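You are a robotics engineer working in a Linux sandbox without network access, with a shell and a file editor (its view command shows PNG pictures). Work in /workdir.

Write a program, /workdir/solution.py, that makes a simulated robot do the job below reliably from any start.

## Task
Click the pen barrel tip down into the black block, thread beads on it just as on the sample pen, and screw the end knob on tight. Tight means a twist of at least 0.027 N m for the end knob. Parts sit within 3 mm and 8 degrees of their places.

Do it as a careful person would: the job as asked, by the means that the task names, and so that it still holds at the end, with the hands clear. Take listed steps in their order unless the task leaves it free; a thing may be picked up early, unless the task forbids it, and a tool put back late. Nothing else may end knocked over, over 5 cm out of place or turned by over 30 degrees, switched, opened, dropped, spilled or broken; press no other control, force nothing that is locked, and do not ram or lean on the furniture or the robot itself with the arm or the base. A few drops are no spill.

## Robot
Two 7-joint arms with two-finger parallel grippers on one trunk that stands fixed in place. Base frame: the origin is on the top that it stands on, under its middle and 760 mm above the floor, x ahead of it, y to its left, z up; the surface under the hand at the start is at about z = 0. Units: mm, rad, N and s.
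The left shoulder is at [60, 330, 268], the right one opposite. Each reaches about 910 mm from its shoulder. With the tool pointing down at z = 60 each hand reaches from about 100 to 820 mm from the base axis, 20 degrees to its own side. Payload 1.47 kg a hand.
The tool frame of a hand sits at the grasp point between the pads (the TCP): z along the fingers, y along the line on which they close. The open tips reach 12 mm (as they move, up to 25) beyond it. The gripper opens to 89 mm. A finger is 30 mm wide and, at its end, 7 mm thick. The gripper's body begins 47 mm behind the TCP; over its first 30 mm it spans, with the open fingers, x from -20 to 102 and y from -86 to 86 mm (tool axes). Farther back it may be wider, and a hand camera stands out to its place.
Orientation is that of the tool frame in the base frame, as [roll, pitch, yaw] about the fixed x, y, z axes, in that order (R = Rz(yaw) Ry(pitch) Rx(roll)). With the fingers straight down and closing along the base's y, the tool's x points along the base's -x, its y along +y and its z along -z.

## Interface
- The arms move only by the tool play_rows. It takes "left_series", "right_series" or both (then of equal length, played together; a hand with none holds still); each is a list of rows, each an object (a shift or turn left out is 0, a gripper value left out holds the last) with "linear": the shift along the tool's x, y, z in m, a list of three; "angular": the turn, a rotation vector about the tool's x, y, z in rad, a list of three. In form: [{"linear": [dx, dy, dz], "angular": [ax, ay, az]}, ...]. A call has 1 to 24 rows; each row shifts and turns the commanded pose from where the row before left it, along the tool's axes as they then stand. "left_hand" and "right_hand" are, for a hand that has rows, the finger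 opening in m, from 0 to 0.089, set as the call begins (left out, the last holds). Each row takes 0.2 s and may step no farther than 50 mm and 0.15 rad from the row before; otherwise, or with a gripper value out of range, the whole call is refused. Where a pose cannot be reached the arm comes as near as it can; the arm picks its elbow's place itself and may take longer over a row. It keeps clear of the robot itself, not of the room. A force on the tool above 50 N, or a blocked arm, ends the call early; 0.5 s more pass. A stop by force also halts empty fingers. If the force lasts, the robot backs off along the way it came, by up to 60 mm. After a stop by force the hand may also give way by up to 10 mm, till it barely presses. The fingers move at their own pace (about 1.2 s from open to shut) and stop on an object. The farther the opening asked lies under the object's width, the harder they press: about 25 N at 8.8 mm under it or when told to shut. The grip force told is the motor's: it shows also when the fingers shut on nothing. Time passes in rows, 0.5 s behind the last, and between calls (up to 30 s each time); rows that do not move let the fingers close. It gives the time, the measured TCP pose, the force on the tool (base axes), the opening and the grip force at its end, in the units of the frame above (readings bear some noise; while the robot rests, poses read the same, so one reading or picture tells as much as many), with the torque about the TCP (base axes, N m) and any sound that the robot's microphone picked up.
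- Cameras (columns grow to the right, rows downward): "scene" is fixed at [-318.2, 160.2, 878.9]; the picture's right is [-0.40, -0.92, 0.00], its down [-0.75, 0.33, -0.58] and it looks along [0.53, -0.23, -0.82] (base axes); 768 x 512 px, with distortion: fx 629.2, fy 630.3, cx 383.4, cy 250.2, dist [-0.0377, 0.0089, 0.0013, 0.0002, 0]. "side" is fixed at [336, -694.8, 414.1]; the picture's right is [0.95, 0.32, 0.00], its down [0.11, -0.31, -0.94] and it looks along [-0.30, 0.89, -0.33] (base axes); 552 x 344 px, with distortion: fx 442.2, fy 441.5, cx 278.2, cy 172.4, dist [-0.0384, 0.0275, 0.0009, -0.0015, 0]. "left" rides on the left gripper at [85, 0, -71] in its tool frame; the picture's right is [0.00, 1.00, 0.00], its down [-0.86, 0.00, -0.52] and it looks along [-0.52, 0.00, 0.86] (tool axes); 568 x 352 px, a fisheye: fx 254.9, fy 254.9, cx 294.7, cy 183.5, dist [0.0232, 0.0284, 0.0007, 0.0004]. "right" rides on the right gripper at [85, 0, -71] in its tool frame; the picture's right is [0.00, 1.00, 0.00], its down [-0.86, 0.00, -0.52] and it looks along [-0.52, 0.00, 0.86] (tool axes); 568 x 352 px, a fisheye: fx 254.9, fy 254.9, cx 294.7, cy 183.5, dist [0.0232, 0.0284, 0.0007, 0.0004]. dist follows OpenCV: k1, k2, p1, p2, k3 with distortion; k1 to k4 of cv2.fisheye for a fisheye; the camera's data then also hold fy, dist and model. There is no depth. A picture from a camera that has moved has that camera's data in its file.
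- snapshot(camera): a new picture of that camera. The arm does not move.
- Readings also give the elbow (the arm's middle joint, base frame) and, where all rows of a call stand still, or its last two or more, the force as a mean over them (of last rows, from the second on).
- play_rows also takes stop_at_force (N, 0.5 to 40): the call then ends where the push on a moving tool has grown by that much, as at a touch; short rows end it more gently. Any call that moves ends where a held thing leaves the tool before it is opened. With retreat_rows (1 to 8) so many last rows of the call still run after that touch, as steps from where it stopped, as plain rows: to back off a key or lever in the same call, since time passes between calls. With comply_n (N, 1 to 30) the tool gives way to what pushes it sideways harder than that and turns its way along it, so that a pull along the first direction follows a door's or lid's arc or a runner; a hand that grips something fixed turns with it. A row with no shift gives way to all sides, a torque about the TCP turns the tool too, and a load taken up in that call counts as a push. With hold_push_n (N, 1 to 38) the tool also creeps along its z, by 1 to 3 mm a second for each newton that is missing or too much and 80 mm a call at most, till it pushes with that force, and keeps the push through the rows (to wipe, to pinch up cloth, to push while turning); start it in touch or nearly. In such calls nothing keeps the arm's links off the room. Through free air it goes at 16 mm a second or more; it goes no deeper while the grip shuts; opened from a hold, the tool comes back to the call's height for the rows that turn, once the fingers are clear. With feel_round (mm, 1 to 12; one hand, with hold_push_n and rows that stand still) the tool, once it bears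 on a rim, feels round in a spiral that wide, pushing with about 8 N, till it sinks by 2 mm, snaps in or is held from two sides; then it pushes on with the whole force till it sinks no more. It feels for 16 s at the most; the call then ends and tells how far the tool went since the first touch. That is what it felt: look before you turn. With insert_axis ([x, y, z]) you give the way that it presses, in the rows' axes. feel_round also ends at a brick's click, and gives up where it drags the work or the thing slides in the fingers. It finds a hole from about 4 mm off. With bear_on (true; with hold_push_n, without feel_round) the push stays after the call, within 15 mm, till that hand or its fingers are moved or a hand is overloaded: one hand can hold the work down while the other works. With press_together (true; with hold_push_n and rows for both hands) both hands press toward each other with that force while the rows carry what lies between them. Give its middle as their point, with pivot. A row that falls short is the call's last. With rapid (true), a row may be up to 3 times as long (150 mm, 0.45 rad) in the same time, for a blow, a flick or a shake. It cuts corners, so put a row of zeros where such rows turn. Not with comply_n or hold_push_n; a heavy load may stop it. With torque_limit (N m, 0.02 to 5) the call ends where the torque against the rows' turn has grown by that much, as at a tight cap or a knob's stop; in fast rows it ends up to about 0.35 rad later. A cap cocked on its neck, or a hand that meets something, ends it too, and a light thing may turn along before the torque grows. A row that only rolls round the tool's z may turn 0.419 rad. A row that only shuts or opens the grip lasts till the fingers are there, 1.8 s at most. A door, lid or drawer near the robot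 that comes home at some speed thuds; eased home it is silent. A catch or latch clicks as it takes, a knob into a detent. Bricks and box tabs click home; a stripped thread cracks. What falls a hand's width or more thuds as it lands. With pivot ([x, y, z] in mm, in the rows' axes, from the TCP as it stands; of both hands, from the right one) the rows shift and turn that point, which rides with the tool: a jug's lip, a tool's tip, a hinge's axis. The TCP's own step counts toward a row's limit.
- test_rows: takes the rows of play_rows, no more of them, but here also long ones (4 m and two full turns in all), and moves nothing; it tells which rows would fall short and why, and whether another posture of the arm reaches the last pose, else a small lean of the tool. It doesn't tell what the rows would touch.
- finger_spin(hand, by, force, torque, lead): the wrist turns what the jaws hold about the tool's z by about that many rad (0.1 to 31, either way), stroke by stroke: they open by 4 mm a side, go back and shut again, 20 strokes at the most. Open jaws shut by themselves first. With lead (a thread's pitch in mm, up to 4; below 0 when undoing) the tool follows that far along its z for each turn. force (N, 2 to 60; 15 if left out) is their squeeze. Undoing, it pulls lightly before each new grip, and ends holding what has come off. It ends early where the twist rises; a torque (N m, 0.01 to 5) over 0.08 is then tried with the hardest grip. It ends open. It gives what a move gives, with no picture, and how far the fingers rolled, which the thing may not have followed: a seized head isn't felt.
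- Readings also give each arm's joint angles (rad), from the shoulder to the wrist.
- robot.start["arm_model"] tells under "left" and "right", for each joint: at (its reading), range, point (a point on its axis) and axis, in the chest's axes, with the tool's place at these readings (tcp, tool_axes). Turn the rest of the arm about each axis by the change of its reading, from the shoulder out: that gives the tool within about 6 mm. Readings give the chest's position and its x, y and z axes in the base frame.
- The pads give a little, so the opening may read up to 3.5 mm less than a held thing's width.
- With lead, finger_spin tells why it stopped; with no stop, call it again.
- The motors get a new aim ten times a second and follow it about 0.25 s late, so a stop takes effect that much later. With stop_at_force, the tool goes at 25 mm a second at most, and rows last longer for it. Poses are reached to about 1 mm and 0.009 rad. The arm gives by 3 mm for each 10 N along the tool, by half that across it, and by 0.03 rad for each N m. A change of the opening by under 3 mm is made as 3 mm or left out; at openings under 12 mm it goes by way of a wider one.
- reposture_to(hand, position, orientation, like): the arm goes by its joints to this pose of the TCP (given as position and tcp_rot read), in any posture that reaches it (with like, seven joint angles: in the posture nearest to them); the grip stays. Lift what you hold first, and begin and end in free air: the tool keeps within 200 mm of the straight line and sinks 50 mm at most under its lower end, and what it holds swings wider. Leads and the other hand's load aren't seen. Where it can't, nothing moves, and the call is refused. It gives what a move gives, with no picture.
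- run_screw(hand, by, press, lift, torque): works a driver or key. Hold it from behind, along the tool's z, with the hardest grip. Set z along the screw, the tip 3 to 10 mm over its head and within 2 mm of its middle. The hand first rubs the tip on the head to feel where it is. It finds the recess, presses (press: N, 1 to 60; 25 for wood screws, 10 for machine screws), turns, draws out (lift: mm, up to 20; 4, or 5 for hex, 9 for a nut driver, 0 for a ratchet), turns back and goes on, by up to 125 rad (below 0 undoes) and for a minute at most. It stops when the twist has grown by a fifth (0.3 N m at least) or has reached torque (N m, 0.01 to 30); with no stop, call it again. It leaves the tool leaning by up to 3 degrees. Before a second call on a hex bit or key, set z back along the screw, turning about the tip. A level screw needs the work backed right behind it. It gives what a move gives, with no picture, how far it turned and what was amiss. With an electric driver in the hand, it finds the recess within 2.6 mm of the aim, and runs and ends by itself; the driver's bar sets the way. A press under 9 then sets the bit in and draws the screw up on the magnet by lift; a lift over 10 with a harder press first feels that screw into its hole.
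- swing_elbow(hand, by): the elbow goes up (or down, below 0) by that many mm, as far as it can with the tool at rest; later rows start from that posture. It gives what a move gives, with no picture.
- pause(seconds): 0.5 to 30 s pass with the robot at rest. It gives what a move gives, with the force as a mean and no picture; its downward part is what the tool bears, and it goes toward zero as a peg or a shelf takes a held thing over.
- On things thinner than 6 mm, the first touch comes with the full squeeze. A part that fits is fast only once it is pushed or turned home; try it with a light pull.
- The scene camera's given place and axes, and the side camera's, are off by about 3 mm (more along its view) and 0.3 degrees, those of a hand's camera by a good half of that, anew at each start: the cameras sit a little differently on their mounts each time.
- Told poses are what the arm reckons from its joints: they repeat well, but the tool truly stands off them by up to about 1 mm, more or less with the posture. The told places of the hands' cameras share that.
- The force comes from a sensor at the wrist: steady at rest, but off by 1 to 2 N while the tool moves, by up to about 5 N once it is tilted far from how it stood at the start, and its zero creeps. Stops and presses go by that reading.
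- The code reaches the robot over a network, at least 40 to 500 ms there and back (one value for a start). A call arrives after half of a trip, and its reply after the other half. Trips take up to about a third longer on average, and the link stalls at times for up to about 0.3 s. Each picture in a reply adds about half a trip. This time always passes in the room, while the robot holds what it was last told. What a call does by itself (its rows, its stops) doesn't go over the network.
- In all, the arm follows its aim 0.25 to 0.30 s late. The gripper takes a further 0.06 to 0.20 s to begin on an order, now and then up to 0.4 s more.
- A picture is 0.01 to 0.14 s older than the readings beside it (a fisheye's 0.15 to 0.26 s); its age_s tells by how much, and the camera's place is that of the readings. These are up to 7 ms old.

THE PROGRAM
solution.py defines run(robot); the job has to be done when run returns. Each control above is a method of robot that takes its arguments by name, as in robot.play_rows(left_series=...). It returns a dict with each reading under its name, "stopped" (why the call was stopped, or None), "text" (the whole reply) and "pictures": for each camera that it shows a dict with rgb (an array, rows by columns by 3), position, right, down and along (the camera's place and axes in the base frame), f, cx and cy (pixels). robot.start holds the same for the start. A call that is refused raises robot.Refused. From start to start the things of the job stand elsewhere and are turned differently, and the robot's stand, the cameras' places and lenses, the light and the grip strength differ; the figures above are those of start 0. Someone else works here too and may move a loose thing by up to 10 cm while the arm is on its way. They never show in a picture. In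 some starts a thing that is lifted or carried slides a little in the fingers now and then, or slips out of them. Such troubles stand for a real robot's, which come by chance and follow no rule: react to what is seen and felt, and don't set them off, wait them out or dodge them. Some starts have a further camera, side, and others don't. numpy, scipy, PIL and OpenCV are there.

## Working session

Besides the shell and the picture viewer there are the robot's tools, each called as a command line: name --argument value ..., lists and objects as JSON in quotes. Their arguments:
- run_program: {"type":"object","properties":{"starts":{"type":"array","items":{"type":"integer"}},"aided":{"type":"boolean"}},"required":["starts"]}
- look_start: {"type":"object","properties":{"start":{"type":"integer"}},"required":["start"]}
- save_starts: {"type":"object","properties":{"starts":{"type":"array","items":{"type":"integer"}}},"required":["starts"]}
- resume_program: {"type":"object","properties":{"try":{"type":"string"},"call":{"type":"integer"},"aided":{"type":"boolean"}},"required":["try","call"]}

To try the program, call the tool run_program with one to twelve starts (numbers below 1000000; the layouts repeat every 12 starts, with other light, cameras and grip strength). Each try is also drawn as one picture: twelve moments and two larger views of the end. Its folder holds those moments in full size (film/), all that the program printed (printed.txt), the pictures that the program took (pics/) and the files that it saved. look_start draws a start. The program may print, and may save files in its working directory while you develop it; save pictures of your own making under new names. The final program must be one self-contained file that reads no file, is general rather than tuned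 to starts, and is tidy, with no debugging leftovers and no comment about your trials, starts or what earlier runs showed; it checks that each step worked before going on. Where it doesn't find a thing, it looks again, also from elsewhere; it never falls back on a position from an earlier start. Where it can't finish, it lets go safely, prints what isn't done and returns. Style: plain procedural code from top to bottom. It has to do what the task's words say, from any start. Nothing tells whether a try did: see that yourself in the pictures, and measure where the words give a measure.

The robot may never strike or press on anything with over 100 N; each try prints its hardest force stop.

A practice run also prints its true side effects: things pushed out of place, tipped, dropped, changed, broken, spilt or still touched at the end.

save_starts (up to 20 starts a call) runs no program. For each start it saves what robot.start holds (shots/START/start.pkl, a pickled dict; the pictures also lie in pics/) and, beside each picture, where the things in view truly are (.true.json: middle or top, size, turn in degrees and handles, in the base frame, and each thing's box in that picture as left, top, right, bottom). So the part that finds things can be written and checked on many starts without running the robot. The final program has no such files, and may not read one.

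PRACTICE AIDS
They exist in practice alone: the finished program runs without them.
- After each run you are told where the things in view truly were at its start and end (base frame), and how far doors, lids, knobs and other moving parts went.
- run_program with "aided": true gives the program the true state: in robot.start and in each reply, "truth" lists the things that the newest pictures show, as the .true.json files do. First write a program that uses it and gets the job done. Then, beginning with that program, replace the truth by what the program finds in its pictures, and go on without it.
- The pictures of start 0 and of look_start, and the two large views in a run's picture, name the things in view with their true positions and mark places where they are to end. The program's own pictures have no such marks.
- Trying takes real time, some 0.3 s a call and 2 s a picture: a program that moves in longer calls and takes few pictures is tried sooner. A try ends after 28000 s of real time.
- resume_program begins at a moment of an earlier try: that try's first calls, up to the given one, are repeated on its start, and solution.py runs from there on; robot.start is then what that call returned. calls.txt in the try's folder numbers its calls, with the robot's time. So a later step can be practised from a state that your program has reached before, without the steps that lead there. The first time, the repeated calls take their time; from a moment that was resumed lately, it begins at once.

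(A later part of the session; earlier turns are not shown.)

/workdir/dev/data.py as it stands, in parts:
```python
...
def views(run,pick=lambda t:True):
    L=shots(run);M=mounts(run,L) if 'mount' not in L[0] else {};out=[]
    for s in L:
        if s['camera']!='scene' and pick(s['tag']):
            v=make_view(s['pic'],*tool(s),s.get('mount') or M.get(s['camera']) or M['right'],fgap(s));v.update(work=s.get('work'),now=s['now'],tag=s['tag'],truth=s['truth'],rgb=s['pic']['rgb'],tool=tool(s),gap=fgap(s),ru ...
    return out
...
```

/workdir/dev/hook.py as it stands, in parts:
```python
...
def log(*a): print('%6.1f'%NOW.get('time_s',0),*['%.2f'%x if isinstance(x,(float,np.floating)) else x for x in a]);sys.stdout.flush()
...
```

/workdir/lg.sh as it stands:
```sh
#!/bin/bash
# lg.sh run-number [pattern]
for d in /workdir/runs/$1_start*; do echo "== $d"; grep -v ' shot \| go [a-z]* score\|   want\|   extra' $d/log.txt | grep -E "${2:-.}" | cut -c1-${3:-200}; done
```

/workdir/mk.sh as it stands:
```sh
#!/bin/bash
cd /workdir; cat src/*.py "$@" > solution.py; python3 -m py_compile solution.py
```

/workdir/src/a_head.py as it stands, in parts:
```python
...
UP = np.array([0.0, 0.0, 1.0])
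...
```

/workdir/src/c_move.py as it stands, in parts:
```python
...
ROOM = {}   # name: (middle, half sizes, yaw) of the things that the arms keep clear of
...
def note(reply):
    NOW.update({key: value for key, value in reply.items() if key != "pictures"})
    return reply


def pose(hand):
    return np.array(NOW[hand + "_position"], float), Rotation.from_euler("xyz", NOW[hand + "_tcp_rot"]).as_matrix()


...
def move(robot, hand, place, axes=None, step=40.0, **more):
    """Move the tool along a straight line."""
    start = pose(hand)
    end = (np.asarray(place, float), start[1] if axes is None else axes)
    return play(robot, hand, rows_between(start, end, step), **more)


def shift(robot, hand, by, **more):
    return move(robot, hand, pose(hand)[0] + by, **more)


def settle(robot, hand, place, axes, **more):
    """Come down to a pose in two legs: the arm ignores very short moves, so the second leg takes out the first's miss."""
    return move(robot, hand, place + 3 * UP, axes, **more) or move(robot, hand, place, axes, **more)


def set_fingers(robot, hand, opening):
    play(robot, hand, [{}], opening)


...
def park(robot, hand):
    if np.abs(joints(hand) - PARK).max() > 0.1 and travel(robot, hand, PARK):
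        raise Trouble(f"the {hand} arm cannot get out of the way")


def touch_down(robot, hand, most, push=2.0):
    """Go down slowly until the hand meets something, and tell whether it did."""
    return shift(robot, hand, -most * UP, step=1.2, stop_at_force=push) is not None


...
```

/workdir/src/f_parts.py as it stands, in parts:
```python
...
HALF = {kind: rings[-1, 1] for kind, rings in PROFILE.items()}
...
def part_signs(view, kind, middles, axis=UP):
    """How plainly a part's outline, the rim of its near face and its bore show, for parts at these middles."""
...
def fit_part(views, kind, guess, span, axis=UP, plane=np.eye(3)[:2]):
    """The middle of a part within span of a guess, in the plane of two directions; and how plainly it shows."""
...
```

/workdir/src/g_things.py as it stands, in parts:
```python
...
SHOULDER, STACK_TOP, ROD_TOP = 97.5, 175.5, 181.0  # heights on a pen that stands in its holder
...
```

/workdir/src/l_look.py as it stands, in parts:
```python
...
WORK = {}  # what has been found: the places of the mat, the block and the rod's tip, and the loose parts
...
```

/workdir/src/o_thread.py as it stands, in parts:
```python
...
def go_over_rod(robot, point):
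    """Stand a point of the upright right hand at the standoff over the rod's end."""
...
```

```bash
cd /workdir; cat > dev/s2.py <<'E'
def trial(robot):
    note(robot.start);park(robot,'left');set_fingers(robot,'right',14)
    ROOM['sample']=(np.array([180,115,95]),np.array([40,40,95]),0)
    rng=np.random.default_rng(1);H='right'
    for tip in ([90,-77,181],[164,2,181]):
        WORK['tip']=np.array(tip,float)
        go_over_rod(robot,np.array([2,0,25.]))
        home,A=pose(H)
        for mode in ('one','steps','slow'):
            E=[]
            for k in range(5):
                move(robot,H,home+20*UP,A);settle(robot,H,home,A)
                goal=pose(H)[0]+[*rng.normal(0,1,2),-18]
                e=[]
                if mode=='one':
                    move(robot,H,goal+2.5*UP);e+=[pose(H)[0]-goal]
                    touch_down(robot,H,2.5,2.5);e+=[pose(H)[0]-goal]
                elif mode=='steps':
                    for h in (8,5,2.5): move(robot,H,goal+h*UP,A);e+=[pose(H)[0]-goal]
                    move(robot,H,goal,A,step=1.2,stop_at_force=2.5);e+=[pose(H)[0]-goal]
                else:
                    move(robot,H,goal+8*UP,A);e+=[pose(H)[0]-goal]
                    move(robot,H,goal+3*UP,A,step=1.2,stop_at_force=2.5);e+=[pose(H)[0]-goal]
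                    move(robot,H,goal,A,step=1.2,stop_at_force=2.5);e+=[pose(H)[0]-goal]
                note(robot.pause(seconds=0.5));e+=[pose(H)[0]-goal]
                E.append(e)
            E=np.array(E);log(tip,mode,'rms xy',np.sqrt((E[...,:2]**2).sum(-1).mean(0)),'mean end',E[:,-1].mean(0),'sd',E[:,-1].std(0))
        shift(robot,H,80*UP)
E
./mk.sh dev/hook.py dev/s2.py
cat > v/t.py <<'E'
exec(open('/workdir/dev/data.py').read())
kinds=['round','spacer']*5
for run in ('027_start132','027_start134'):
    V=views(run,lambda t:t=='bead_is_on');level=97.5
    for k,v in enumerate(V):
        tip=v['work']['tip'];out=[]
        for kind,l in ((kinds[k],level),(kinds[k+1],level+2*HALF[kinds[k]]),(kinds[k-1],level-2*HALF[kinds[k-1]])):
            c=tip-(ROD_TOP-l-HALF[kind])*UP
            m,r=fit_part([v],kind,c,1.5);out.append('%.2f %s %s'%(r,(m-c)[:2].round(1),part_signs(v,kind,m[None])[0].round(1)))
        print(k,kinds[k],' | '.join(out));level+=2*HALF[kinds[k]]
E
python3 v/t.py; grep -h '  extra' runs/027_start13*/log.txt | awk '{$1="";print}' | cut -c1-90 | sort -k1,1 | awk 'NR%4==0' | head -40
```

```text
0 round 1.73 [0.5 0.5] [2.  0.9 2.1] | 1.52 [2.7 0.6] [1.4 1.1 2.1] | 1.04 [-3.4 -2.4] [ 1.5  1.6 -0.4]
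1 spacer 3.76 [-0.1 -0.1] [3.7 3.9 3.7] | 1.48 [ 3.2 -1.1] [1.3 2.3 0.9] | 2.97 [-2.2  0. ] [2.2 3.7 3.8]
2 round 2.21 [ 0.4 -0.2] [2.8 1.1 2.1] | 1.82 [ 2.7 -0.2] [1.9 1.3 2.1] | 1.14 [-3.1 -2.3] [ 1.6  1.5 -0.1]
3 spacer 3.39 [0. 0.] [3.  3.8 3.8] | 0.92 [ 2.2 -1.8] [1.  0.8 0.9] | 2.71 [-2.   0.2] [1.6 3.6 4.1]
4 round 2.45 [-0.6 -0.1] [2.6 2.2 2.3] | 2.27 [ 2.3 -0.7] [2.1 2.4 2.4] | 1.18 [-2.7 -0.6] [1.3 0.8 1.3]
0 round 1.78 [-1.  -0.5] [1.9 1.  2.2] | 1.50 [ 1.1 -0.4] [1.3 1.2 2.2] | 0.65 [-2.3 -2.5] [0.8 0.7 0.3]
1 spacer 2.92 [0.5 1. ] [2.6 3.1 3.3] | 0.87 [ 3.2 -1.8] [1.1 0.5 0.8] | 2.43 [-1.6  1. ] [1.8 2.9 3.3]
2 round 1.83 [-0.4  0.3] [2.  1.2 2.2] | 1.61 [2.1 0.5] [1.4 1.3 2.3] | 0.76 [-1.1  0.4] [1.2 0.7 0. ]
3 spacer 3.01 [-0.9  0.8] [2.3 3.5 3.9] | 0.78 [ 2.8 -0.9] [0.8 0.9 0.7] | 2.36 [-3.2  1. ] [1.  3.4 4. ]
4 round 2.47 [-0.3  0.5] [2.  2.4 3.4] | 2.12 [2.5 0.2] [1.5 2.3 3.2] | 0.88 [-2.   0.8] [ 1.3  0.9 -0. ]
5 spacer 2.77 [-0.7 -0.2] [2.4 2.8 3.5] | 0.82 [2.5 1.7] [1.  0.5 0.8] | 2.16 [-3.  -0.2] [1.1 2.4 4.1]
6 round 2.47 [0.4 0.5] [1.8 2.8 3.4] | 1.91 [2.6 0.3] [1.2 2.9 2.2] | 0.36 [-1.2  0.8] [ 0.6  0.2 -0. ]
7 spacer 2.54 [0.  0.4] [1.5 2.9 4.2] | 0.69 [-0.8  0. ] [ 1.3 -0.3  0.4] | 2.07 [-2.7  0.4] [0.7 2.9 4. ]
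8 round 3.96 [-0.4  0.7] [3.1 4.1 5.6] | 3.23 [2.4 0.6] [1.9 4.1 5.1] | 0.95 [-2.6  0.7] [1.3 0.8 0.5]
 extra [-52.51 51.19 0. ] 0.84 [87. 15. 51.] least misfit 2.86
```

run_program --starts '[134]' --aided true

```text
start 134: the program ran to its end; ended at 290 s after 220 calls; force stops 0; side effects: none; picture: runs/028_start134/film.png
truly, at the start (base frame, mm): steel pen block middle [90.0, -77.0, 24.0], turned -90.0 degrees; round bead middle [22.0, 130.0, 12.0], turned -95.0 degrees; spacer bead middle [-13.0, 218.0, 9.0], turned -95.0 degrees; round bead middle [69.0, 168.0, 12.0], turned -95.0 degrees; spacer bead middle [-24.0, 92.0, 9.0], turned -95.0 degrees; round bead middle [30.0, 214.0, 12.0], turned -95.0 degrees; spacer bead middle [65.0, 126.0, 9.0], turned -95.0 degrees; round bead middle [-17.0, 176.0, 12.0], turned -95.0 degrees; spacer bead middle [19.0, 88.0, 9.0], turned -95.0 degrees; round bead middle [61.0, 84.0, 12.0], turned -95.0 degrees; pen barrel middle [79.0, -187.0, 20.0], turned -160.0 degrees; end knob middle [26.0, 172.0, 13.0], turned -95.0 degrees; beaded pen middle [431.0, 20.0, 13.0], turned -108.0 degrees; rainbow slider bag middle [500.0, 0.0, 7.0], turned -90.0 degrees; blossom lanyard middle [484.0, 65.0, 6.0], turned -90.0 degrees; mesh gift bag middle [449.0, -7.0, 1.0], turned -90.0 degrees
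truly, at the end (base frame, mm): steel pen block middle [90.0, -77.0, 24.0], turned -90.0 degrees; round bead middle [22.0, 130.0, 12.0], turned -95.0 degrees; spacer bead middle [-13.0, 218.0, 9.0], turned -95.0 degrees; round bead middle [69.0, 168.0, 12.0], turned -95.0 degrees; spacer bead middle [-24.0, 92.0, 9.0], turned -95.0 degrees; round bead middle [30.0, 214.0, 12.0], turned -95.0 degrees; spacer bead middle [65.0, 126.0, 9.0], turned -95.0 degrees; round bead middle [-17.0, 176.0, 12.0], turned -95.0 degrees; spacer bead middle [19.0, 88.0, 9.0], turned -95.0 degrees; round bead middle [61.0, 84.0, 12.0], turned -95.0 degrees; pen barrel middle [79.0, -187.0, 20.0], turned -160.0 degrees; end knob middle [26.0, 172.0, 13.0], turned -95.0 degrees; sample pen middle [152.0, 90.0, 100.0], turned -90.0 degrees; sample stand middle [153.0, 90.0, 24.0], turned -90.0 degrees; flamingo pencil pouch flap middle [290.0, 22.0, 13.0], turned to -0.0 degrees (shut 0.0, open 40.0); badge press lever middle [772.0, 630.0, 250.0], turned to -80.0 degrees (shut -80.0, open 6.0)
truly, parts that move: badge press lever turns from -80 (shut) to 6 (open) degrees: -80 at the start, -80 to -80 on the way, -80 at the end; flamingo pencil pouch flap turns from 0 (shut) to 40 (open) degrees: -0 at the start, -0 to -0 on the way, -0 at the end; flamingo pencil pouch zip slider slides from 0 (shut) to 209 (open) mm: 0 at the start, 0 to 0 on the way, 0 at the end
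```

```bash
cd /workdir; ./lg.sh 028
```

```text
== /workdir/runs/028_start134
  50.4 [90, -77, 181] one rms xy [0.43 0.36 0.37] mean end [0.08 0.15 0.32] sd [0.14 0.3  0.25]
 100.0 [90, -77, 181] steps rms xy [0.45 0.42 0.48 0.52 0.52] mean end [ 0.31  0.15 -0.  ] sd [0.32 0.22 0.32]
 147.5 [90, -77, 181] slow rms xy [0.39 0.42 0.66 0.65] mean end [-0.09 -0.05  0.44] sd [0.55 0.34 0.39]
 191.0 [164, 2, 181] one rms xy [0.71 0.47 0.42] mean end [-0.09  0.03  0.18] sd [0.21 0.35 0.27]
 240.4 [164, 2, 181] steps rms xy [0.63 0.52 0.42 0.49 0.49] mean end [0.39 0.05 0.08] sd [0.21 0.2  0.37]
 288.3 [164, 2, 181] slow rms xy [0.67 0.57 0.48 0.44] mean end [-0.14 -0.05  0.16] sd [0.35 0.22 0.44]
```

```bash
cd /workdir && ls && wc -l src/*.py dev/*.py && cat mk.sh lg.sh && cat src/a_head.py src/b_kin.py src/c_move.py
```

```text
__pycache__
cam.py
dev
lg.sh
mk.sh
mont.py
pics
runs
shots
solution.py
src
start0
v
    19 src/a_head.py
   145 src/b_kin.py
   229 src/c_move.py
    76 src/d_see.py
    17 src/e_mount.py
    85 src/f_parts.py
   133 src/g_things.py
    19 src/h_rod.py
    49 src/i_read.py
    52 src/j_barrel.py
    40 src/k_loose.py
   111 src/l_look.py
   148 src/m_seat.py
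   150 src/n_pick.py
   159 src/o_thread.py
    35 dev/base.py
    40 dev/data.py
    25 dev/dbg.py
    27 dev/e1.py
    19 dev/e10.py
    44 dev/e2.py
    44 dev/e3.py
    34 dev/e4.py
    40 dev/e5.py
    91 dev/e6.py
   169 dev/e7.py
    26 dev/e8.py
   116 dev/e9.py
    38 dev/hook.py
    46 dev/kin0.py
    25 dev/lib.py
    13 dev/ov.py
    34 dev/p1.py
    19 dev/p2.py
     5 dev/p3.py
     6 dev/s1.py
    28 dev/s2.py
  2356 total
#!/bin/bash
cd /workdir; cat src/*.py "$@" > solution.py; python3 -m py_compile solution.py
#!/bin/bash
# lg.sh run-number [pattern]
for d in /workdir/runs/$1_start*; do echo "== $d"; grep -v ' shot \| go [a-z]* score\|   want\|   extra' $d/log.txt | grep -E "${2:-.}" | cut -c1-${3:-200}; done
"""Assemble a beaded pen: seat the barrel in the block, thread the beads as on the sample, screw the knob on.

Lengths are in mm and in the base frame unless a name says otherwise; azimuths and leans are in degrees.
"""
import cv2
import numpy as np
from scipy import ndimage
from scipy.optimize import linear_sum_assignment
from scipy.spatial.transform import Rotation

UP = np.array([0.0, 0.0, 1.0])
OTHER = {"left": "right", "right": "left"}
SIDE = {"left": 1.0, "right": -1.0}


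class Trouble(Exception):
    """A step cannot be done."""


# ---------------------------------------------------------------- arm geometry

# Joint places of the right arm stretched straight up, from its shoulder; the left arm is its mirror image.
JOINTS = np.array([[0, 0, 0], [0, 0, 0], [0, 0, 293], [52.5, 0, 293],
                   [-25, 0, 635.5], [-25, 0, 635.5], [-101, 0, 732.5]])
TCP_STRETCHED = np.array([-101, 0, 882.3])
JOINT_LOW = np.array([-3.054, -2.024, -3.054, -0.052, -3.054, -1.658, -3.054])
JOINT_HIGH = np.array([3.054, 2.059, 3.054, 3.159, 3.054, 3.106, 3.054])
TIP = 25.0  # how far the nearly shut fingers reach past the TCP

# Balls that cover the links: link, x, y, z, radius.
LINK_BALLS = np.array([
    [1, 0, 0, -110, 44], [1, 0, -10, -60, 45], [1, 0, -22, 0, 46],
    [2, 0, 25, 0, 47], [2, 0, 76, 0, 48], [2, 0, 78, 55, 48], [2, 0, 76, 108, 48], [2, 0, 38, 108, 47],
    [2, 0, 0, 108, 48], [2, 0, 0, 150, 47],
    [3, 0, 0, 190, 47], [3, 12, 5, 240, 47], [3, 52.5, 15, 293, 46],
    [4, 52.5, -30, 293, 44], [4, 52.5, -72, 293, 42], [4, 25, -72, 335, 42], [4, -10, -68, 380, 42],
    [4, -25, -30, 400, 42], [4, -25, 0, 410, 42], [4, -25, 0, 450, 40],
    [5, -25, 0, 490, 40], [5, -25, -20, 525, 40], [5, -25, -55, 560, 36], [5, -25, -68, 600, 34],
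    [5, -25, -62, 635.5, 38],
    [6, -25, -15, 635.5, 40], [6, -25, 12, 635.5, 38], [6, -63, 0, 630, 42], [6, -101, 0, 625, 40],
    [6, -65, 0, 665, 38], [6, -101, 0, 665, 39], [6, -101, 0, 700, 39]])
# Balls that cover the gripper and its camera, in the tool frame: x, y, z, radius.
HAND_BALLS = np.array(
    [[0, 0, -160, 39], [0, 47, -163, 10], [0, -47, -163, 10], [0, 16, -125, 37], [0, -16, -125, 37],
     [2, 20, -95, 33], [2, -20, -95, 33], [5, 26, -64, 28], [5, -26, -64, 28], [5, 0, -64, 27],
     [-40, 0, -88, 21], [-40, 0, -104, 21], [93, 0, -78, 21], [70, 0, -98, 10], [52, 0, -110, 10]], float)


def hand_balls(gap):
    """The gripper's balls with the fingers at this opening."""
    half = gap / 2
    back = 12 * (gap / 89) ** 2
    knuckle = 50 + 0.3 * gap
    one = [[0, knuckle, -42, 9], [0, half + 26, -25, 11], [0, half + 10, -25, 14]]
    one += [[x, half + 7, z - back, 8] for x in (-8, 8) for z in (-4, 7)]
    one += [[x, half + 3.5, TIP - 4 - back, 4.5] for x in (-11, 0, 11)]
    one = np.array(one, float)
    return np.vstack([HAND_BALLS, one, one * [1, -1, 1, 1]])


def link_frames(hand, q):
    """Rotation and shift of each link against the stretched arm, for joint angles of shape (..., 7)."""
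    q = np.asarray(q, float)
    rot = np.broadcast_to(np.eye(3), q.shape[:-1] + (3, 3))
    shift = np.broadcast_to([60, 330 * SIDE[hand], 268.0], q.shape[:-1] + (3,))
    rots, shifts = [rot], [shift]
    for i in range(7):
        c, s = np.cos(q[..., i]), np.sin(q[..., i])
        turn = np.zeros(rot.shape)
        if i % 2 == 0:
            s = -SIDE[hand] * s
            turn[..., 0, 0], turn[..., 0, 1], turn[..., 1, 0], turn[..., 1, 1], turn[..., 2, 2] = c, -s, s, c, 1
        else:
            turn[..., 0, 0], turn[..., 0, 2], turn[..., 2, 0], turn[..., 2, 2], turn[..., 1, 1] = c, s, -s, c, 1
        new = rot @ turn
        shift = shift + (rot - new) @ JOINTS[i]
        rot = new
        rots.append(rot)
        shifts.append(shift)
    return np.stack(rots, -3), np.stack(shifts, -2)


def tool_pose(hand, q):
    rots, shifts = link_frames(hand, q)
    return rots[..., 7, :, :] @ TCP_STRETCHED + shifts[..., 7, :], rots[..., 7, :, :] * [-1, -1, 1]


def solve_joints(hand, q, place, axes, rounds=25):
    """The joint angles nearest to q that give a tool pose, as the arm itself picks them, and the miss in mm."""
    q = np.array(q, float)
    spin = np.array([[0, 0, -SIDE[hand]] if i % 2 == 0 else [0, 1, 0] for i in range(7)])
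    for _ in range(rounds + 1):
        rots, shifts = link_frames(hand, q)
        at = rots[..., 7, :, :] @ TCP_STRETCHED + shifts[..., 7, :]
        twist = axes @ np.swapaxes(rots[..., 7, :, :] * [-1, -1, 1], -1, -2)
        turn = Rotation.from_matrix(twist.reshape(-1, 3, 3)).as_rotvec().reshape(at.shape)
        error = np.concatenate([(place - at) / 300, turn], -1)
        miss = 300 * np.linalg.norm(error, axis=-1)
        if miss.max() < 0.05:
            break
        axis = np.einsum("...jab,jb->...ja", rots[..., :7, :, :], spin)
        point = np.einsum("...jab,jb->...ja", rots[..., :7, :, :], JOINTS) + shifts[..., :7, :]
        columns = np.concatenate([np.cross(axis, at[..., None, :] - point) / 300, axis], -1)
        gram = np.swapaxes(columns, -1, -2) @ columns + 1e-4 * np.eye(6)
        step = (columns @ np.linalg.solve(gram, error[..., None]))[..., 0]
        q += step / np.maximum(1, np.abs(step).max(-1, keepdims=True) / 0.3)
    return q, miss


def arm_balls(hand, q, gap, load=None):
    """Centres and radii of the balls of an arm, its gripper and what it holds."""
    rots, shifts = link_frames(hand, q)
    link = LINK_BALLS[:, 0].astype(int)
    local = LINK_BALLS[:, 1:4] * [1, -SIDE[hand], 1]
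    arm = np.einsum("...nab,nb->...na", rots[..., link, :, :], local) + shifts[..., link, :]
    tool = hand_balls(gap) if load is None else np.vstack([hand_balls(gap), load])
    held = np.einsum("...ab,nb->...na", rots[..., 7, :, :], tool[:, :3] * [-1, -1, 1] + TCP_STRETCHED)
    return np.concatenate([arm, held + shifts[..., 7:, :]], -2), np.concatenate([LINK_BALLS[:, 4], tool[:, 3]])


def post_distance(points, at, radius, top):
    """Distance from points to an upright cylinder that stands on the table."""
    out = np.hypot(points[..., 0] - at[0], points[..., 1] - at[1]) - radius
    over = points[..., 2] - top
    return np.hypot(np.maximum(out, 0), np.maximum(over, 0)) + np.minimum(np.maximum(out, over), 0)


def box_distance(points, middle, half, yaw=0.0):
    d = np.abs((points - middle) @ about_z(yaw)) - half
    return np.linalg.norm(np.maximum(d, 0), axis=-1) + np.minimum(d.max(-1), 0)


def trunk_distance(points):
    """Distance from points to the mast, with its plate and foot, and to the feet of the arms."""
    lean = np.array([-0.235, 0, 0.972])
    d = points - [0, 0, 112]
    pole = np.linalg.norm(d - np.maximum(d @ lean, 0)[..., None] * lean, axis=-1) - 22
    parts = [pole, box_distance(points, [-20, 0, 102], [92, 28, 11]), post_distance(points, (0, 0), 51, 52),
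             post_distance(points, (0, 0), 42, 92)]
    for y in (330, -330):
        parts.append(post_distance(points, (60, y), np.interp(points[..., 2], [10, 155], [63, 45]), 155))
        parts.append(box_distance(points, [0, y, 25], [40, 30, 25]))
    return np.min(parts, 0)


def about_z(degrees):
    return Rotation.from_euler("z", degrees, degrees=True).as_matrix()


def heading(degrees):
    return np.array([np.cos(np.radians(degrees)), np.sin(np.radians(degrees)), 0.0])


def azimuth(v):
    return np.degrees(np.arctan2(v[1], v[0]))


def tool_axes(toward, lean=0.0):
    """Fingers down, the camera's side toward an azimuth, the hand leaning over to that side."""
    c, s = np.cos(np.radians(lean)), np.sin(np.radians(lean))
    x, z = heading(toward) * c - UP * s, -heading(toward) * s - UP * c
    return np.stack([x, np.cross(z, x), z], 1)


# ---------------------------------------------------------------- planning and moving

NOW = {}    # the newest readings
ROOM = {}   # name: (middle, half sizes, yaw) of the things that the arms keep clear of
LOAD = {}   # hand: balls of what it holds, in the tool frame
PARK = np.array([-1.57, 0.1, 1.0, 1.7, 0, 1.4, 1.5])  # a posture out of the other arm's way


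def note(reply):
    NOW.update({key: value for key, value in reply.items() if key != "pictures"})
    return reply


def pose(hand):
    return np.array(NOW[hand + "_position"], float), Rotation.from_euler("xyz", NOW[hand + "_tcp_rot"]).as_matrix()


def joints(hand):
    return np.array(NOW[hand + "_joint angles"], float)


def gap(hand):
    return NOW[hand + "_finger_gap"]


def force(hand):
    return np.array(NOW[hand + "_force"], float)


def clearance(hand, q, opening, spare=(), other=None):
    """The least room that an arm has in postures q, with less asked of the fingers; they may touch things named in spare."""
    points, radii = arm_balls(hand, q, opening, LOAD.get(hand))
    link = np.concatenate([LINK_BALLS[:, 0], np.full(len(radii) - len(LINK_BALLS), 7)])
    slim = np.arange(len(radii)) >= len(LINK_BALLS) + len(HAND_BALLS)
    room = np.where(link >= 3, trunk_distance(points) - radii + 8 * slim, 999)
    room = np.minimum(room, np.where(slim, 999, points[..., 2] - radii - np.where(link < 7, 60, 15)))
    clutter = np.maximum(np.abs(points[..., 1]) - 420, points[..., 0] - 640) > 0
    room = np.minimum(room, np.where(clutter, points[..., 2] - radii - 280, 999))
    for name, box in ROOM.items():
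        room = np.minimum(room, box_distance(points, *box) - radii + 5 * (link == 7) + (999 if name in spare else 8) * slim)
    least = room.min(-1)
    if other is None:
        other = (joints(OTHER[hand]), gap(OTHER[hand]))
    far_points, far_radii = arm_balls(OTHER[hand], *other, LOAD.get(OTHER[hand]))
    far_points, far_radii = far_points.astype(np.float32), far_radii.astype(np.float32)
    outer = points[..., link >= 3, :].astype(np.float32)
    apart = (outer ** 2).sum(-1)[..., None] + (far_points ** 2).sum(-1) - 2 * outer @ far_points.T
    apart = (np.sqrt(np.maximum(apart, 0)) - far_radii).min(-1) - radii[link >= 3]
    own = np.linalg.norm(points[..., link >= 6, None, :] - points[..., None, link <= 2, :], axis=-1)
    own = (own - radii[link <= 2]).min(-1) - radii[link >= 6]
    return np.minimum(least, np.minimum(apart.min(-1) - 10, own.min(-1)))


def joint_room(q):
    return np.minimum(q - JOINT_LOW, JOINT_HIGH - q).min(-1)


def first_guesses(hand, place, axes):
    """Rough postures for a tool pose, with the elbow swung various ways."""
    wrist = place - 247 * axes[:, 2] - [60, 330 * SIDE[hand], 268]
    face = -SIDE[hand] * np.arctan2(wrist[1], wrist[0])
    guesses = [[face + swing, bend, roll, 1.9, 0, 1.2, 0] for swing, bend, roll in
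               [(0, 0.2, 0), (-0.6, 0.4, 0.7), (-1.1, 0.7, 1.3), (-1.6, 0.5, 1.8), (0.6, 0.4, -0.7),
                (0.6, -0.5, -0.5), (-0.6, -0.5, 0.5), (-1.4, -0.4, 1.4), (-2.2, 0.3, 2.2)]]
    guesses = np.array(guesses, float)
    _, now = tool_pose(hand, guesses)
    level = Rotation.from_matrix(np.swapaxes(now, 1, 2) @ axes).as_quat()
    spin = 2 * np.arctan2(level[:, 2], level[:, 3])
    guesses[:, 6] = (-SIDE[hand] * spin + np.pi) % (2 * np.pi) - np.pi
    return guesses


def plan(hand, ways, opening, spare=(), enough=30.0, other=None):
    """Rate ways (lists of tool poses), each from several postures. Gives (score, way's index, first posture), best first."""
    q = np.concatenate([first_guesses(hand, *way[0]) for way in ways])
    which = np.repeat(np.arange(len(ways)), len(q) // len(ways))
    places = np.array([[p for p, _ in way] for way in ways], float)[which]
    axes = np.array([[a for _, a in way] for way in ways])[which]
    q, miss = solve_joints(hand, q, places[:, 0], axes[:, 0], 40)
    q = (q + np.pi) % (2 * np.pi) - np.pi
    keep = (miss < 1) & (joint_room(q) > 0.1)
    if not keep.any():
        return []
    q, which, places, axes = q[keep], which[keep], places[keep], axes[keep]
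    first = q.copy()
    score = np.minimum(clearance(hand, q, opening, spare, other), enough)
    slack = joint_room(q)
    for k in range(1, places.shape[1]):
        turn = Rotation.from_matrix(np.swapaxes(axes[:, k - 1], 1, 2) @ axes[:, k]).as_rotvec()
        shift = places[:, k] - places[:, k - 1]
        count = int(max(np.linalg.norm(shift, axis=1).max() / 30, np.linalg.norm(turn, axis=1).max() / 0.15)) + 1
        for part in np.arange(1, count + 1) / count:
            q, miss = solve_joints(hand, q, places[:, k - 1] + part * shift,
                                   axes[:, k - 1] @ Rotation.from_rotvec(part * turn).as_matrix(), 3)
            score = np.minimum(score, clearance(hand, q, opening, spare, other) - miss)
            slack = np.minimum(slack, joint_room(q))
    score -= 200 * np.maximum(0.2 - slack, 0) + np.abs(q - first).max(1) + 0.5 * np.abs(first - joints(hand)).max(1)
    return [(score[i], which[i], first[i]) for i in np.argsort(-score)]


def rows_between(start, end, step=40.0, turn=0.14):
    (p0, a0), (p1, a1) = start, end
    spin = Rotation.from_matrix(a0.T @ a1).as_rotvec()
    count = int(max(np.linalg.norm(p1 - p0) / step, np.linalg.norm(spin) / turn)) + 1
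    return [{"linear": ((p1 - p0) @ a0 @ Rotation.from_rotvec(spin * k / count).as_matrix() / count / 1000).tolist(),
             "angular": (spin / count).tolist()} for k in range(count)]


def play(robot, hand, rows, opening=None, **more):
    """Play rows on one hand; gives the reason for an early end, or None."""
    if opening is not None:
        more[hand + "_hand"] = opening / 1000
    for k in range(0, len(rows), 24):
        reply = note(robot.play_rows(**{hand + "_series": rows[k:k + 24]}, **more))
        if reply["stopped"]:
            return reply["stopped"]
    return None


def move(robot, hand, place, axes=None, step=40.0, **more):
    """Move the tool along a straight line."""
    start = pose(hand)
    end = (np.asarray(place, float), start[1] if axes is None else axes)
    return play(robot, hand, rows_between(start, end, step), **more)


def shift(robot, hand, by, **more):
    return move(robot, hand, pose(hand)[0] + by, **more)


def settle(robot, hand, place, axes, **more):
    """Come down to a pose in two legs: the arm ignores very short moves, so the second leg takes out the first's miss."""
    return move(robot, hand, place + 3 * UP, axes, **more) or move(robot, hand, place, axes, **more)


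def set_fingers(robot, hand, opening):
    play(robot, hand, [{}], opening)


def reposture(robot, hand, goal, depth=0):
    """Go straight by the joints, in legs short enough that the tool swings little."""
    start = joints(hand)
    places, axes = tool_pose(hand, np.linspace(start, goal, 9))
    swing = np.linalg.norm(places - np.linspace(places[0], places[-1], 9), axis=1).max()
    if swing < 120 and places[:, 2].min() > min(places[0, 2], places[-1, 2]) - 30:
        try:
            return note(robot.reposture_to(hand=hand, position=places[-1].tolist(), like=list(map(float, goal)),
                                           orientation=Rotation.from_matrix(axes[-1]).as_euler("xyz").tolist()))["stopped"]
        except robot.Refused:
            pass
    if depth == 3:
        return "no way"
    return reposture(robot, hand, (start + goal) / 2, depth + 1) or reposture(robot, hand, goal, depth + 1)


def route_room(hand, stops):
    """The least room along a route through postures."""
    q = np.concatenate([np.linspace(a, b, int(np.abs(b - a).max() / 0.07) + 2) for a, b in zip(stops, stops[1:])])
    lowest = tool_pose(hand, q)[0][:, 2]
    return min(clearance(hand, q, gap(hand)).min(), 30 + lowest.min() - min(lowest[0], lowest[-1], 200),
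               30 + 300 * (joint_room(q).min() - 0.05))


def travel(robot, hand, goal):
    """Take the arm to a posture, by a detour if the direct way is not clear."""
    start, goal = joints(hand), np.asarray(goal, float)
    wanted = min(24, clearance(hand, np.array([start, goal]), gap(hand)).min() - 1)
    routes = [[start, goal]]
    between = np.linspace(start, goal, 4)
    places, axes = tool_pose(hand, between)
    line = np.linspace(places[0], places[-1], 4)[1:3]
    for out in ([0, 0, 0], [0, 0, 60], [70, 0, 40], [140, 0, 60], [70, 0, 130], [220, 0, 100]):
        vias, _ = solve_joints(hand, between[1:3], line + out, axes[1:3])
        routes.append([start, *vias, goal])
    chance = np.random.default_rng(0)
    routes += [[start, (start + goal) / 2 + chance.normal(0, 0.35, 7), goal] for _ in range(120)]
    best, most = None, -np.inf
    for route in routes:
        room = route_room(hand, route)
        if room > most:
            best, most = route, room
        if room >= wanted:
            break
    if most < min(wanted, 8):
        return "no way"
    for stop in best[1:]:
        stopped = reposture(robot, hand, stop)
        if stopped:
            return stopped
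    return None


def arrived(hand, place, axes, within=3.0):
    at, now = pose(hand)
    return np.linalg.norm(at - place) < within and Rotation.from_matrix(now.T @ axes).magnitude() < 0.04


def go(robot, hand, ways, spare=(), least=12.0):
    """Take a hand to the start of the best of some ways, and give that way; None if there is none."""
    for score, which, posture in plan(hand, ways, gap(hand), spare)[:5]:
        if score >= least and not travel(robot, hand, posture) and arrived(hand, *ways[which][0], within=10):
            log('go', hand, 'score %.0f az %.0f' % (score, azimuth(ways[which][0][1][:, 0])))  #DEV
            return ways[which]
    log('go', hand, 'NO WAY', [round(r[0]) for r in plan(hand, ways, gap(hand), spare)[:5]])  #DEV
    return None


def park(robot, hand):
    if np.abs(joints(hand) - PARK).max() > 0.1 and travel(robot, hand, PARK):
        raise Trouble(f"the {hand} arm cannot get out of the way")


def touch_down(robot, hand, most, push=2.0):
    """Go down slowly until the hand meets something, and tell whether it did."""
    return shift(robot, hand, -most * UP, step=1.2, stop_at_force=push) is not None


def open_fingers(robot, hand, opening):
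    set_fingers(robot, hand, opening)
    LOAD.pop(hand, None)


def holds(hand):
    """Whether the hand still has what it took."""
    if gap(hand) < 4:
        LOAD.pop(hand, None)
    return hand in LOAD
```

```bash
cd /workdir && cat src/d_see.py src/e_mount.py src/f_parts.py
```

```text
# ---------------------------------------------------------------- pictures

MOUNT = {}  # hand: place and axes of its camera in the tool frame


def make_view(picture, place, axes, mount, opening=89.0):
    """A hand camera's picture, in Lab colours, with the camera's pose."""
    rgb = np.asarray(picture["rgb"], np.float32) / 255
    return {"lab": cv2.cvtColor(rgb, cv2.COLOR_RGB2Lab), "eye": place + axes @ mount[0], "axes": axes @ mount[1],
            "focus": np.array([picture["f"], picture["fy"]]), "middle": np.array([picture["cx"], picture["cy"]]),
            "dist": picture["dist"], "gap": opening}


def project(view, points):
    d = (points - view["eye"]) @ view["axes"]
    out = np.maximum(np.hypot(d[..., 0], d[..., 1]), 1e-9)
    angle = np.arctan2(out, d[..., 2])
    return d[..., :2] * (angle * np.polyval([*view["dist"][::-1], 1], angle ** 2) / out)[..., None] * view["focus"] + view["middle"]


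def colours(view, pixels):
    """Lab colours at pixel places of any shape."""
    flat = np.asarray(pixels, np.float32).reshape(-1, 2)
    padded = np.pad(flat, ((0, -len(flat) % 1024), (0, 0))).reshape(-1, 1024, 2)
    found = cv2.remap(view["lab"], padded, None, cv2.INTER_LINEAR, borderMode=cv2.BORDER_REPLICATE)
    return found.reshape(-1, 3)[:len(flat)].reshape(np.shape(pixels)[:-1] + (3,))


def unit(v):
    return v / np.maximum(np.linalg.norm(v, axis=-1, keepdims=True), 1e-9)


def signed_root(values):
    return np.sign(values) * np.sqrt(np.abs(values))


def changes(view, points, along, reach=1.0):
    """How the colour changes across an outline (from its right to its left) and along it, at each of its points."""
    at = project(view, points)
    step = reach * unit(project(view, points + 0.05 * along) - at)
    return [colours(view, at + d) - colours(view, at - d) for d in (step[..., ::-1] * [1, -1], step)]


def edge(view, points, along, reach=1.0):
    """How plainly an edge of any colour follows an outline."""
    across, lengthwise = (np.sqrt(np.linalg.norm(c, axis=-1)) for c in changes(view, points, along, reach))
    return (across - lengthwise).mean(-1)


def dark_edge(view, points, along, reach=1.0):
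    """How plainly an outline has something dark to its right."""
    return signed_root(changes(view, points, along, reach)[0][..., 0]).mean(-1)


def lines(segments, spacing):
    """Points along straight segments, and their directions."""
    points, along = [], []
    for a, b in np.asarray(segments, float):
        length = np.linalg.norm(b - a)
        count = max(int(length / spacing), 1)
        points.append(a + np.outer((np.arange(count) + 0.5) / count, b - a))
        along.append(np.tile((b - a) / length, (count, 1)))
    return np.concatenate(points), np.concatenate(along)


def search(rate, start, span, step, rounds=3):
    """The best values within span of start, by ever finer grids, and their rating; rate takes rows of values."""
    best, span, step = (np.array(v, float) for v in np.broadcast_arrays(start, span, step))
    for _ in range(rounds + 1):
        ranges = [b + d * np.arange(-round(s / d), round(s / d) + 1) for b, s, d in zip(best, span, step)]
        tries = np.stack(np.meshgrid(*ranges, indexing="ij"), -1).reshape(-1, len(best))
        ratings = np.concatenate([rate(tries[k:k + 1500]) for k in range(0, len(tries), 1500)])
        best, span, step = tries[ratings.argmax()], np.minimum(span, step), step / 2
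    return best, ratings.max()


# The outline of one wide open finger as its hand's camera sees it, in the tool frame.
FINGER_OUTLINE = np.array([
    [[15, 46.4, 10.7], [15, 52.0, 10.6]], [[15, 52.0, 11.3], [15, 52.2, -5.1]], [[10, 56.8, -1.5], [10, 56.9, -24.7]],
    [[-13.1, 44.4, 10.3], [13.5, 44.4, 10.4]], [[-14.1, 44.4, -24.2], [-14.1, 44.4, 8.7]],
    [[8, 65.3, -35.4], [8, 73.5, -43.6]]])


def find_mount(picture, place, axes):
    """Where a hand's camera truly sits, from the outline of the open fingers in its picture; and how clear that is."""
    told = (np.array(picture["position"]) - place) @ axes
    turn = Rotation.from_matrix(axes.T @ np.array([picture[k] for k in ("right", "down", "along")]).T).as_matrix()
    view = make_view(picture, np.zeros(3), np.eye(3), (told, turn))
    points, along = lines(np.concatenate([FINGER_OUTLINE, FINGER_OUTLINE[:, ::-1] * [1, -1, 1]]), 1.5)
    offset, rating = search(lambda offsets: dark_edge(view, points - offsets[:, None], along), np.zeros(3), 7, 1, 4)
    return (told + offset, turn), rating


# ---------------------------------------------------------------- seeing the small parts

# Radius and height of rings round each part, from its lower to its upper face.
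PROFILE = {"round": np.array([[5.4, -5.5], [6.6, -4], [7.4, -2], [7.7, 0], [7.4, 2], [6.6, 4], [5.4, 5.5]]),
           "spacer": np.array([[5.5, -2.75], [6.4, -1.2], [6.4, 1.2], [5.5, 2.75]]),
           "knob": np.array([[6.3, -6.5], [6.3, 4], [4.3, 6.5]])}
HALF = {kind: rings[-1, 1] for kind, rings in PROFILE.items()}
WIDTH = {kind: 2 * rings[:, 0].max() for kind, rings in PROFILE.items()}
BORE = 2.35
MAT_TOP = 6.0
WORST_MISFIT = 3.0


def circle(radius, axis, count=24):
    """Points of a circle about an axis, and its directions; seen from the axis' end, the inside is to the right."""
    u = unit(np.cross(axis, [0.48, 0.6, 0.64]))
    angles = np.linspace(0, 2 * np.pi, count, endpoint=False)[:, None]
    out = np.cos(angles) * u + np.sin(angles) * np.cross(u, axis)
    return radius * out, np.cross(out, axis)


def silhouette(kind, axis, to_eye, count=36):
    """The outline of a part about its middle, seen from a direction."""
    out, _ = circle(1, to_eye, 90)
    rise = out @ axis
    level = out - np.outer(rise, axis)
    radius, height = PROFILE[kind].T
    ring = np.argmax(np.outer(np.linalg.norm(level, axis=1), radius) + np.outer(rise, height), 1)
    corners = unit(level) * radius[ring, None] + np.outer(height[ring], axis)
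    corners = np.vstack([corners, corners[:1]])
    steps = np.diff(corners, axis=0)
    run = np.r_[0, np.cumsum(np.linalg.norm(steps - np.outer(steps @ to_eye, to_eye), axis=1))]
    points = np.stack([np.interp(np.arange(count) * run[-1] / count, run, corners[:, k]) for k in range(3)], 1)
    return points, unit(np.roll(points, -1, 0) - np.roll(points, 1, 0))


def part_signs(view, kind, middles, axis=UP):
    """How plainly a part's outline, the rim of its near face and its bore show, for parts at these middles."""
    to_eye = unit(view["eye"] - middles.mean(0))
    near = axis * np.sign(axis @ to_eye)
    points, along = silhouette(kind, axis, to_eye)
    outline = edge(view, middles[:, None] + points, along)
    faces = middles[:, None] + HALF[kind] * near
    points, along = circle(1, near)
    rim = edge(view, faces + points * PROFILE[kind][-1, 0], along)
    return np.stack([outline, rim, edge(view, faces + points * BORE, along)], -1)


def fit_part(views, kind, guess, span, axis=UP, plane=np.eye(3)[:2]):
    """The middle of a part within span of a guess, in the plane of two directions; and how plainly it shows."""
    weights = np.array([2, 1, kind != "knob"]) / (3 + (kind != "knob"))
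    step = min(np.linalg.norm(view["eye"] - guess) / view["focus"][0] for view in views)

    def rate(offsets):
        return np.mean([part_signs(view, kind, guess + offsets @ plane, axis) @ weights for view in views], 0)

    offset, rating = search(rate, [0, 0], span, step)
    return guess + offset @ plane, rating


def tint(lab):
    """A colour in terms that change little with the strength of the light."""
    lab = np.median(np.reshape(lab, (-1, 3)), 0)
    return np.array([20 * np.log(lab[0] + 16), *(100 * lab[1:] / (lab[0] + 16))])


def part_tint(views, middle):
    found = []
    for view in views:
        to_eye = unit(view["eye"] - middle)
        found.append(colours(view, project(view, middle + np.vstack([circle(r, to_eye, 16)[0] for r in (3, 4, 5)]))))
    return tint(found)


def roundness(view, points):
    """How plainly edges run round each place of a level 1 mm grid, at the distance of a part's outline."""
    lab = colours(view, project(view, points))
    slope = np.gradient(lab, axis=0) + 1j * np.gradient(lab, axis=1)
    grain = (slope ** 2).sum(-1) / ((np.abs(slope) ** 2).sum(-1) + 1) ** 0.75
    offsets = np.arange(-9, 10)[:, None] + 1j * np.arange(-9, 10)
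    ring = (np.abs(offsets) > 1) & (np.abs(offsets) < 8.5)
    kernel = ring * offsets ** 2 / np.maximum(np.abs(offsets), 1) ** 2 / ring.sum()
    return cv2.filter2D(grain.real, -1, kernel.real) + cv2.filter2D(grain.imag, -1, kernel.imag)
```

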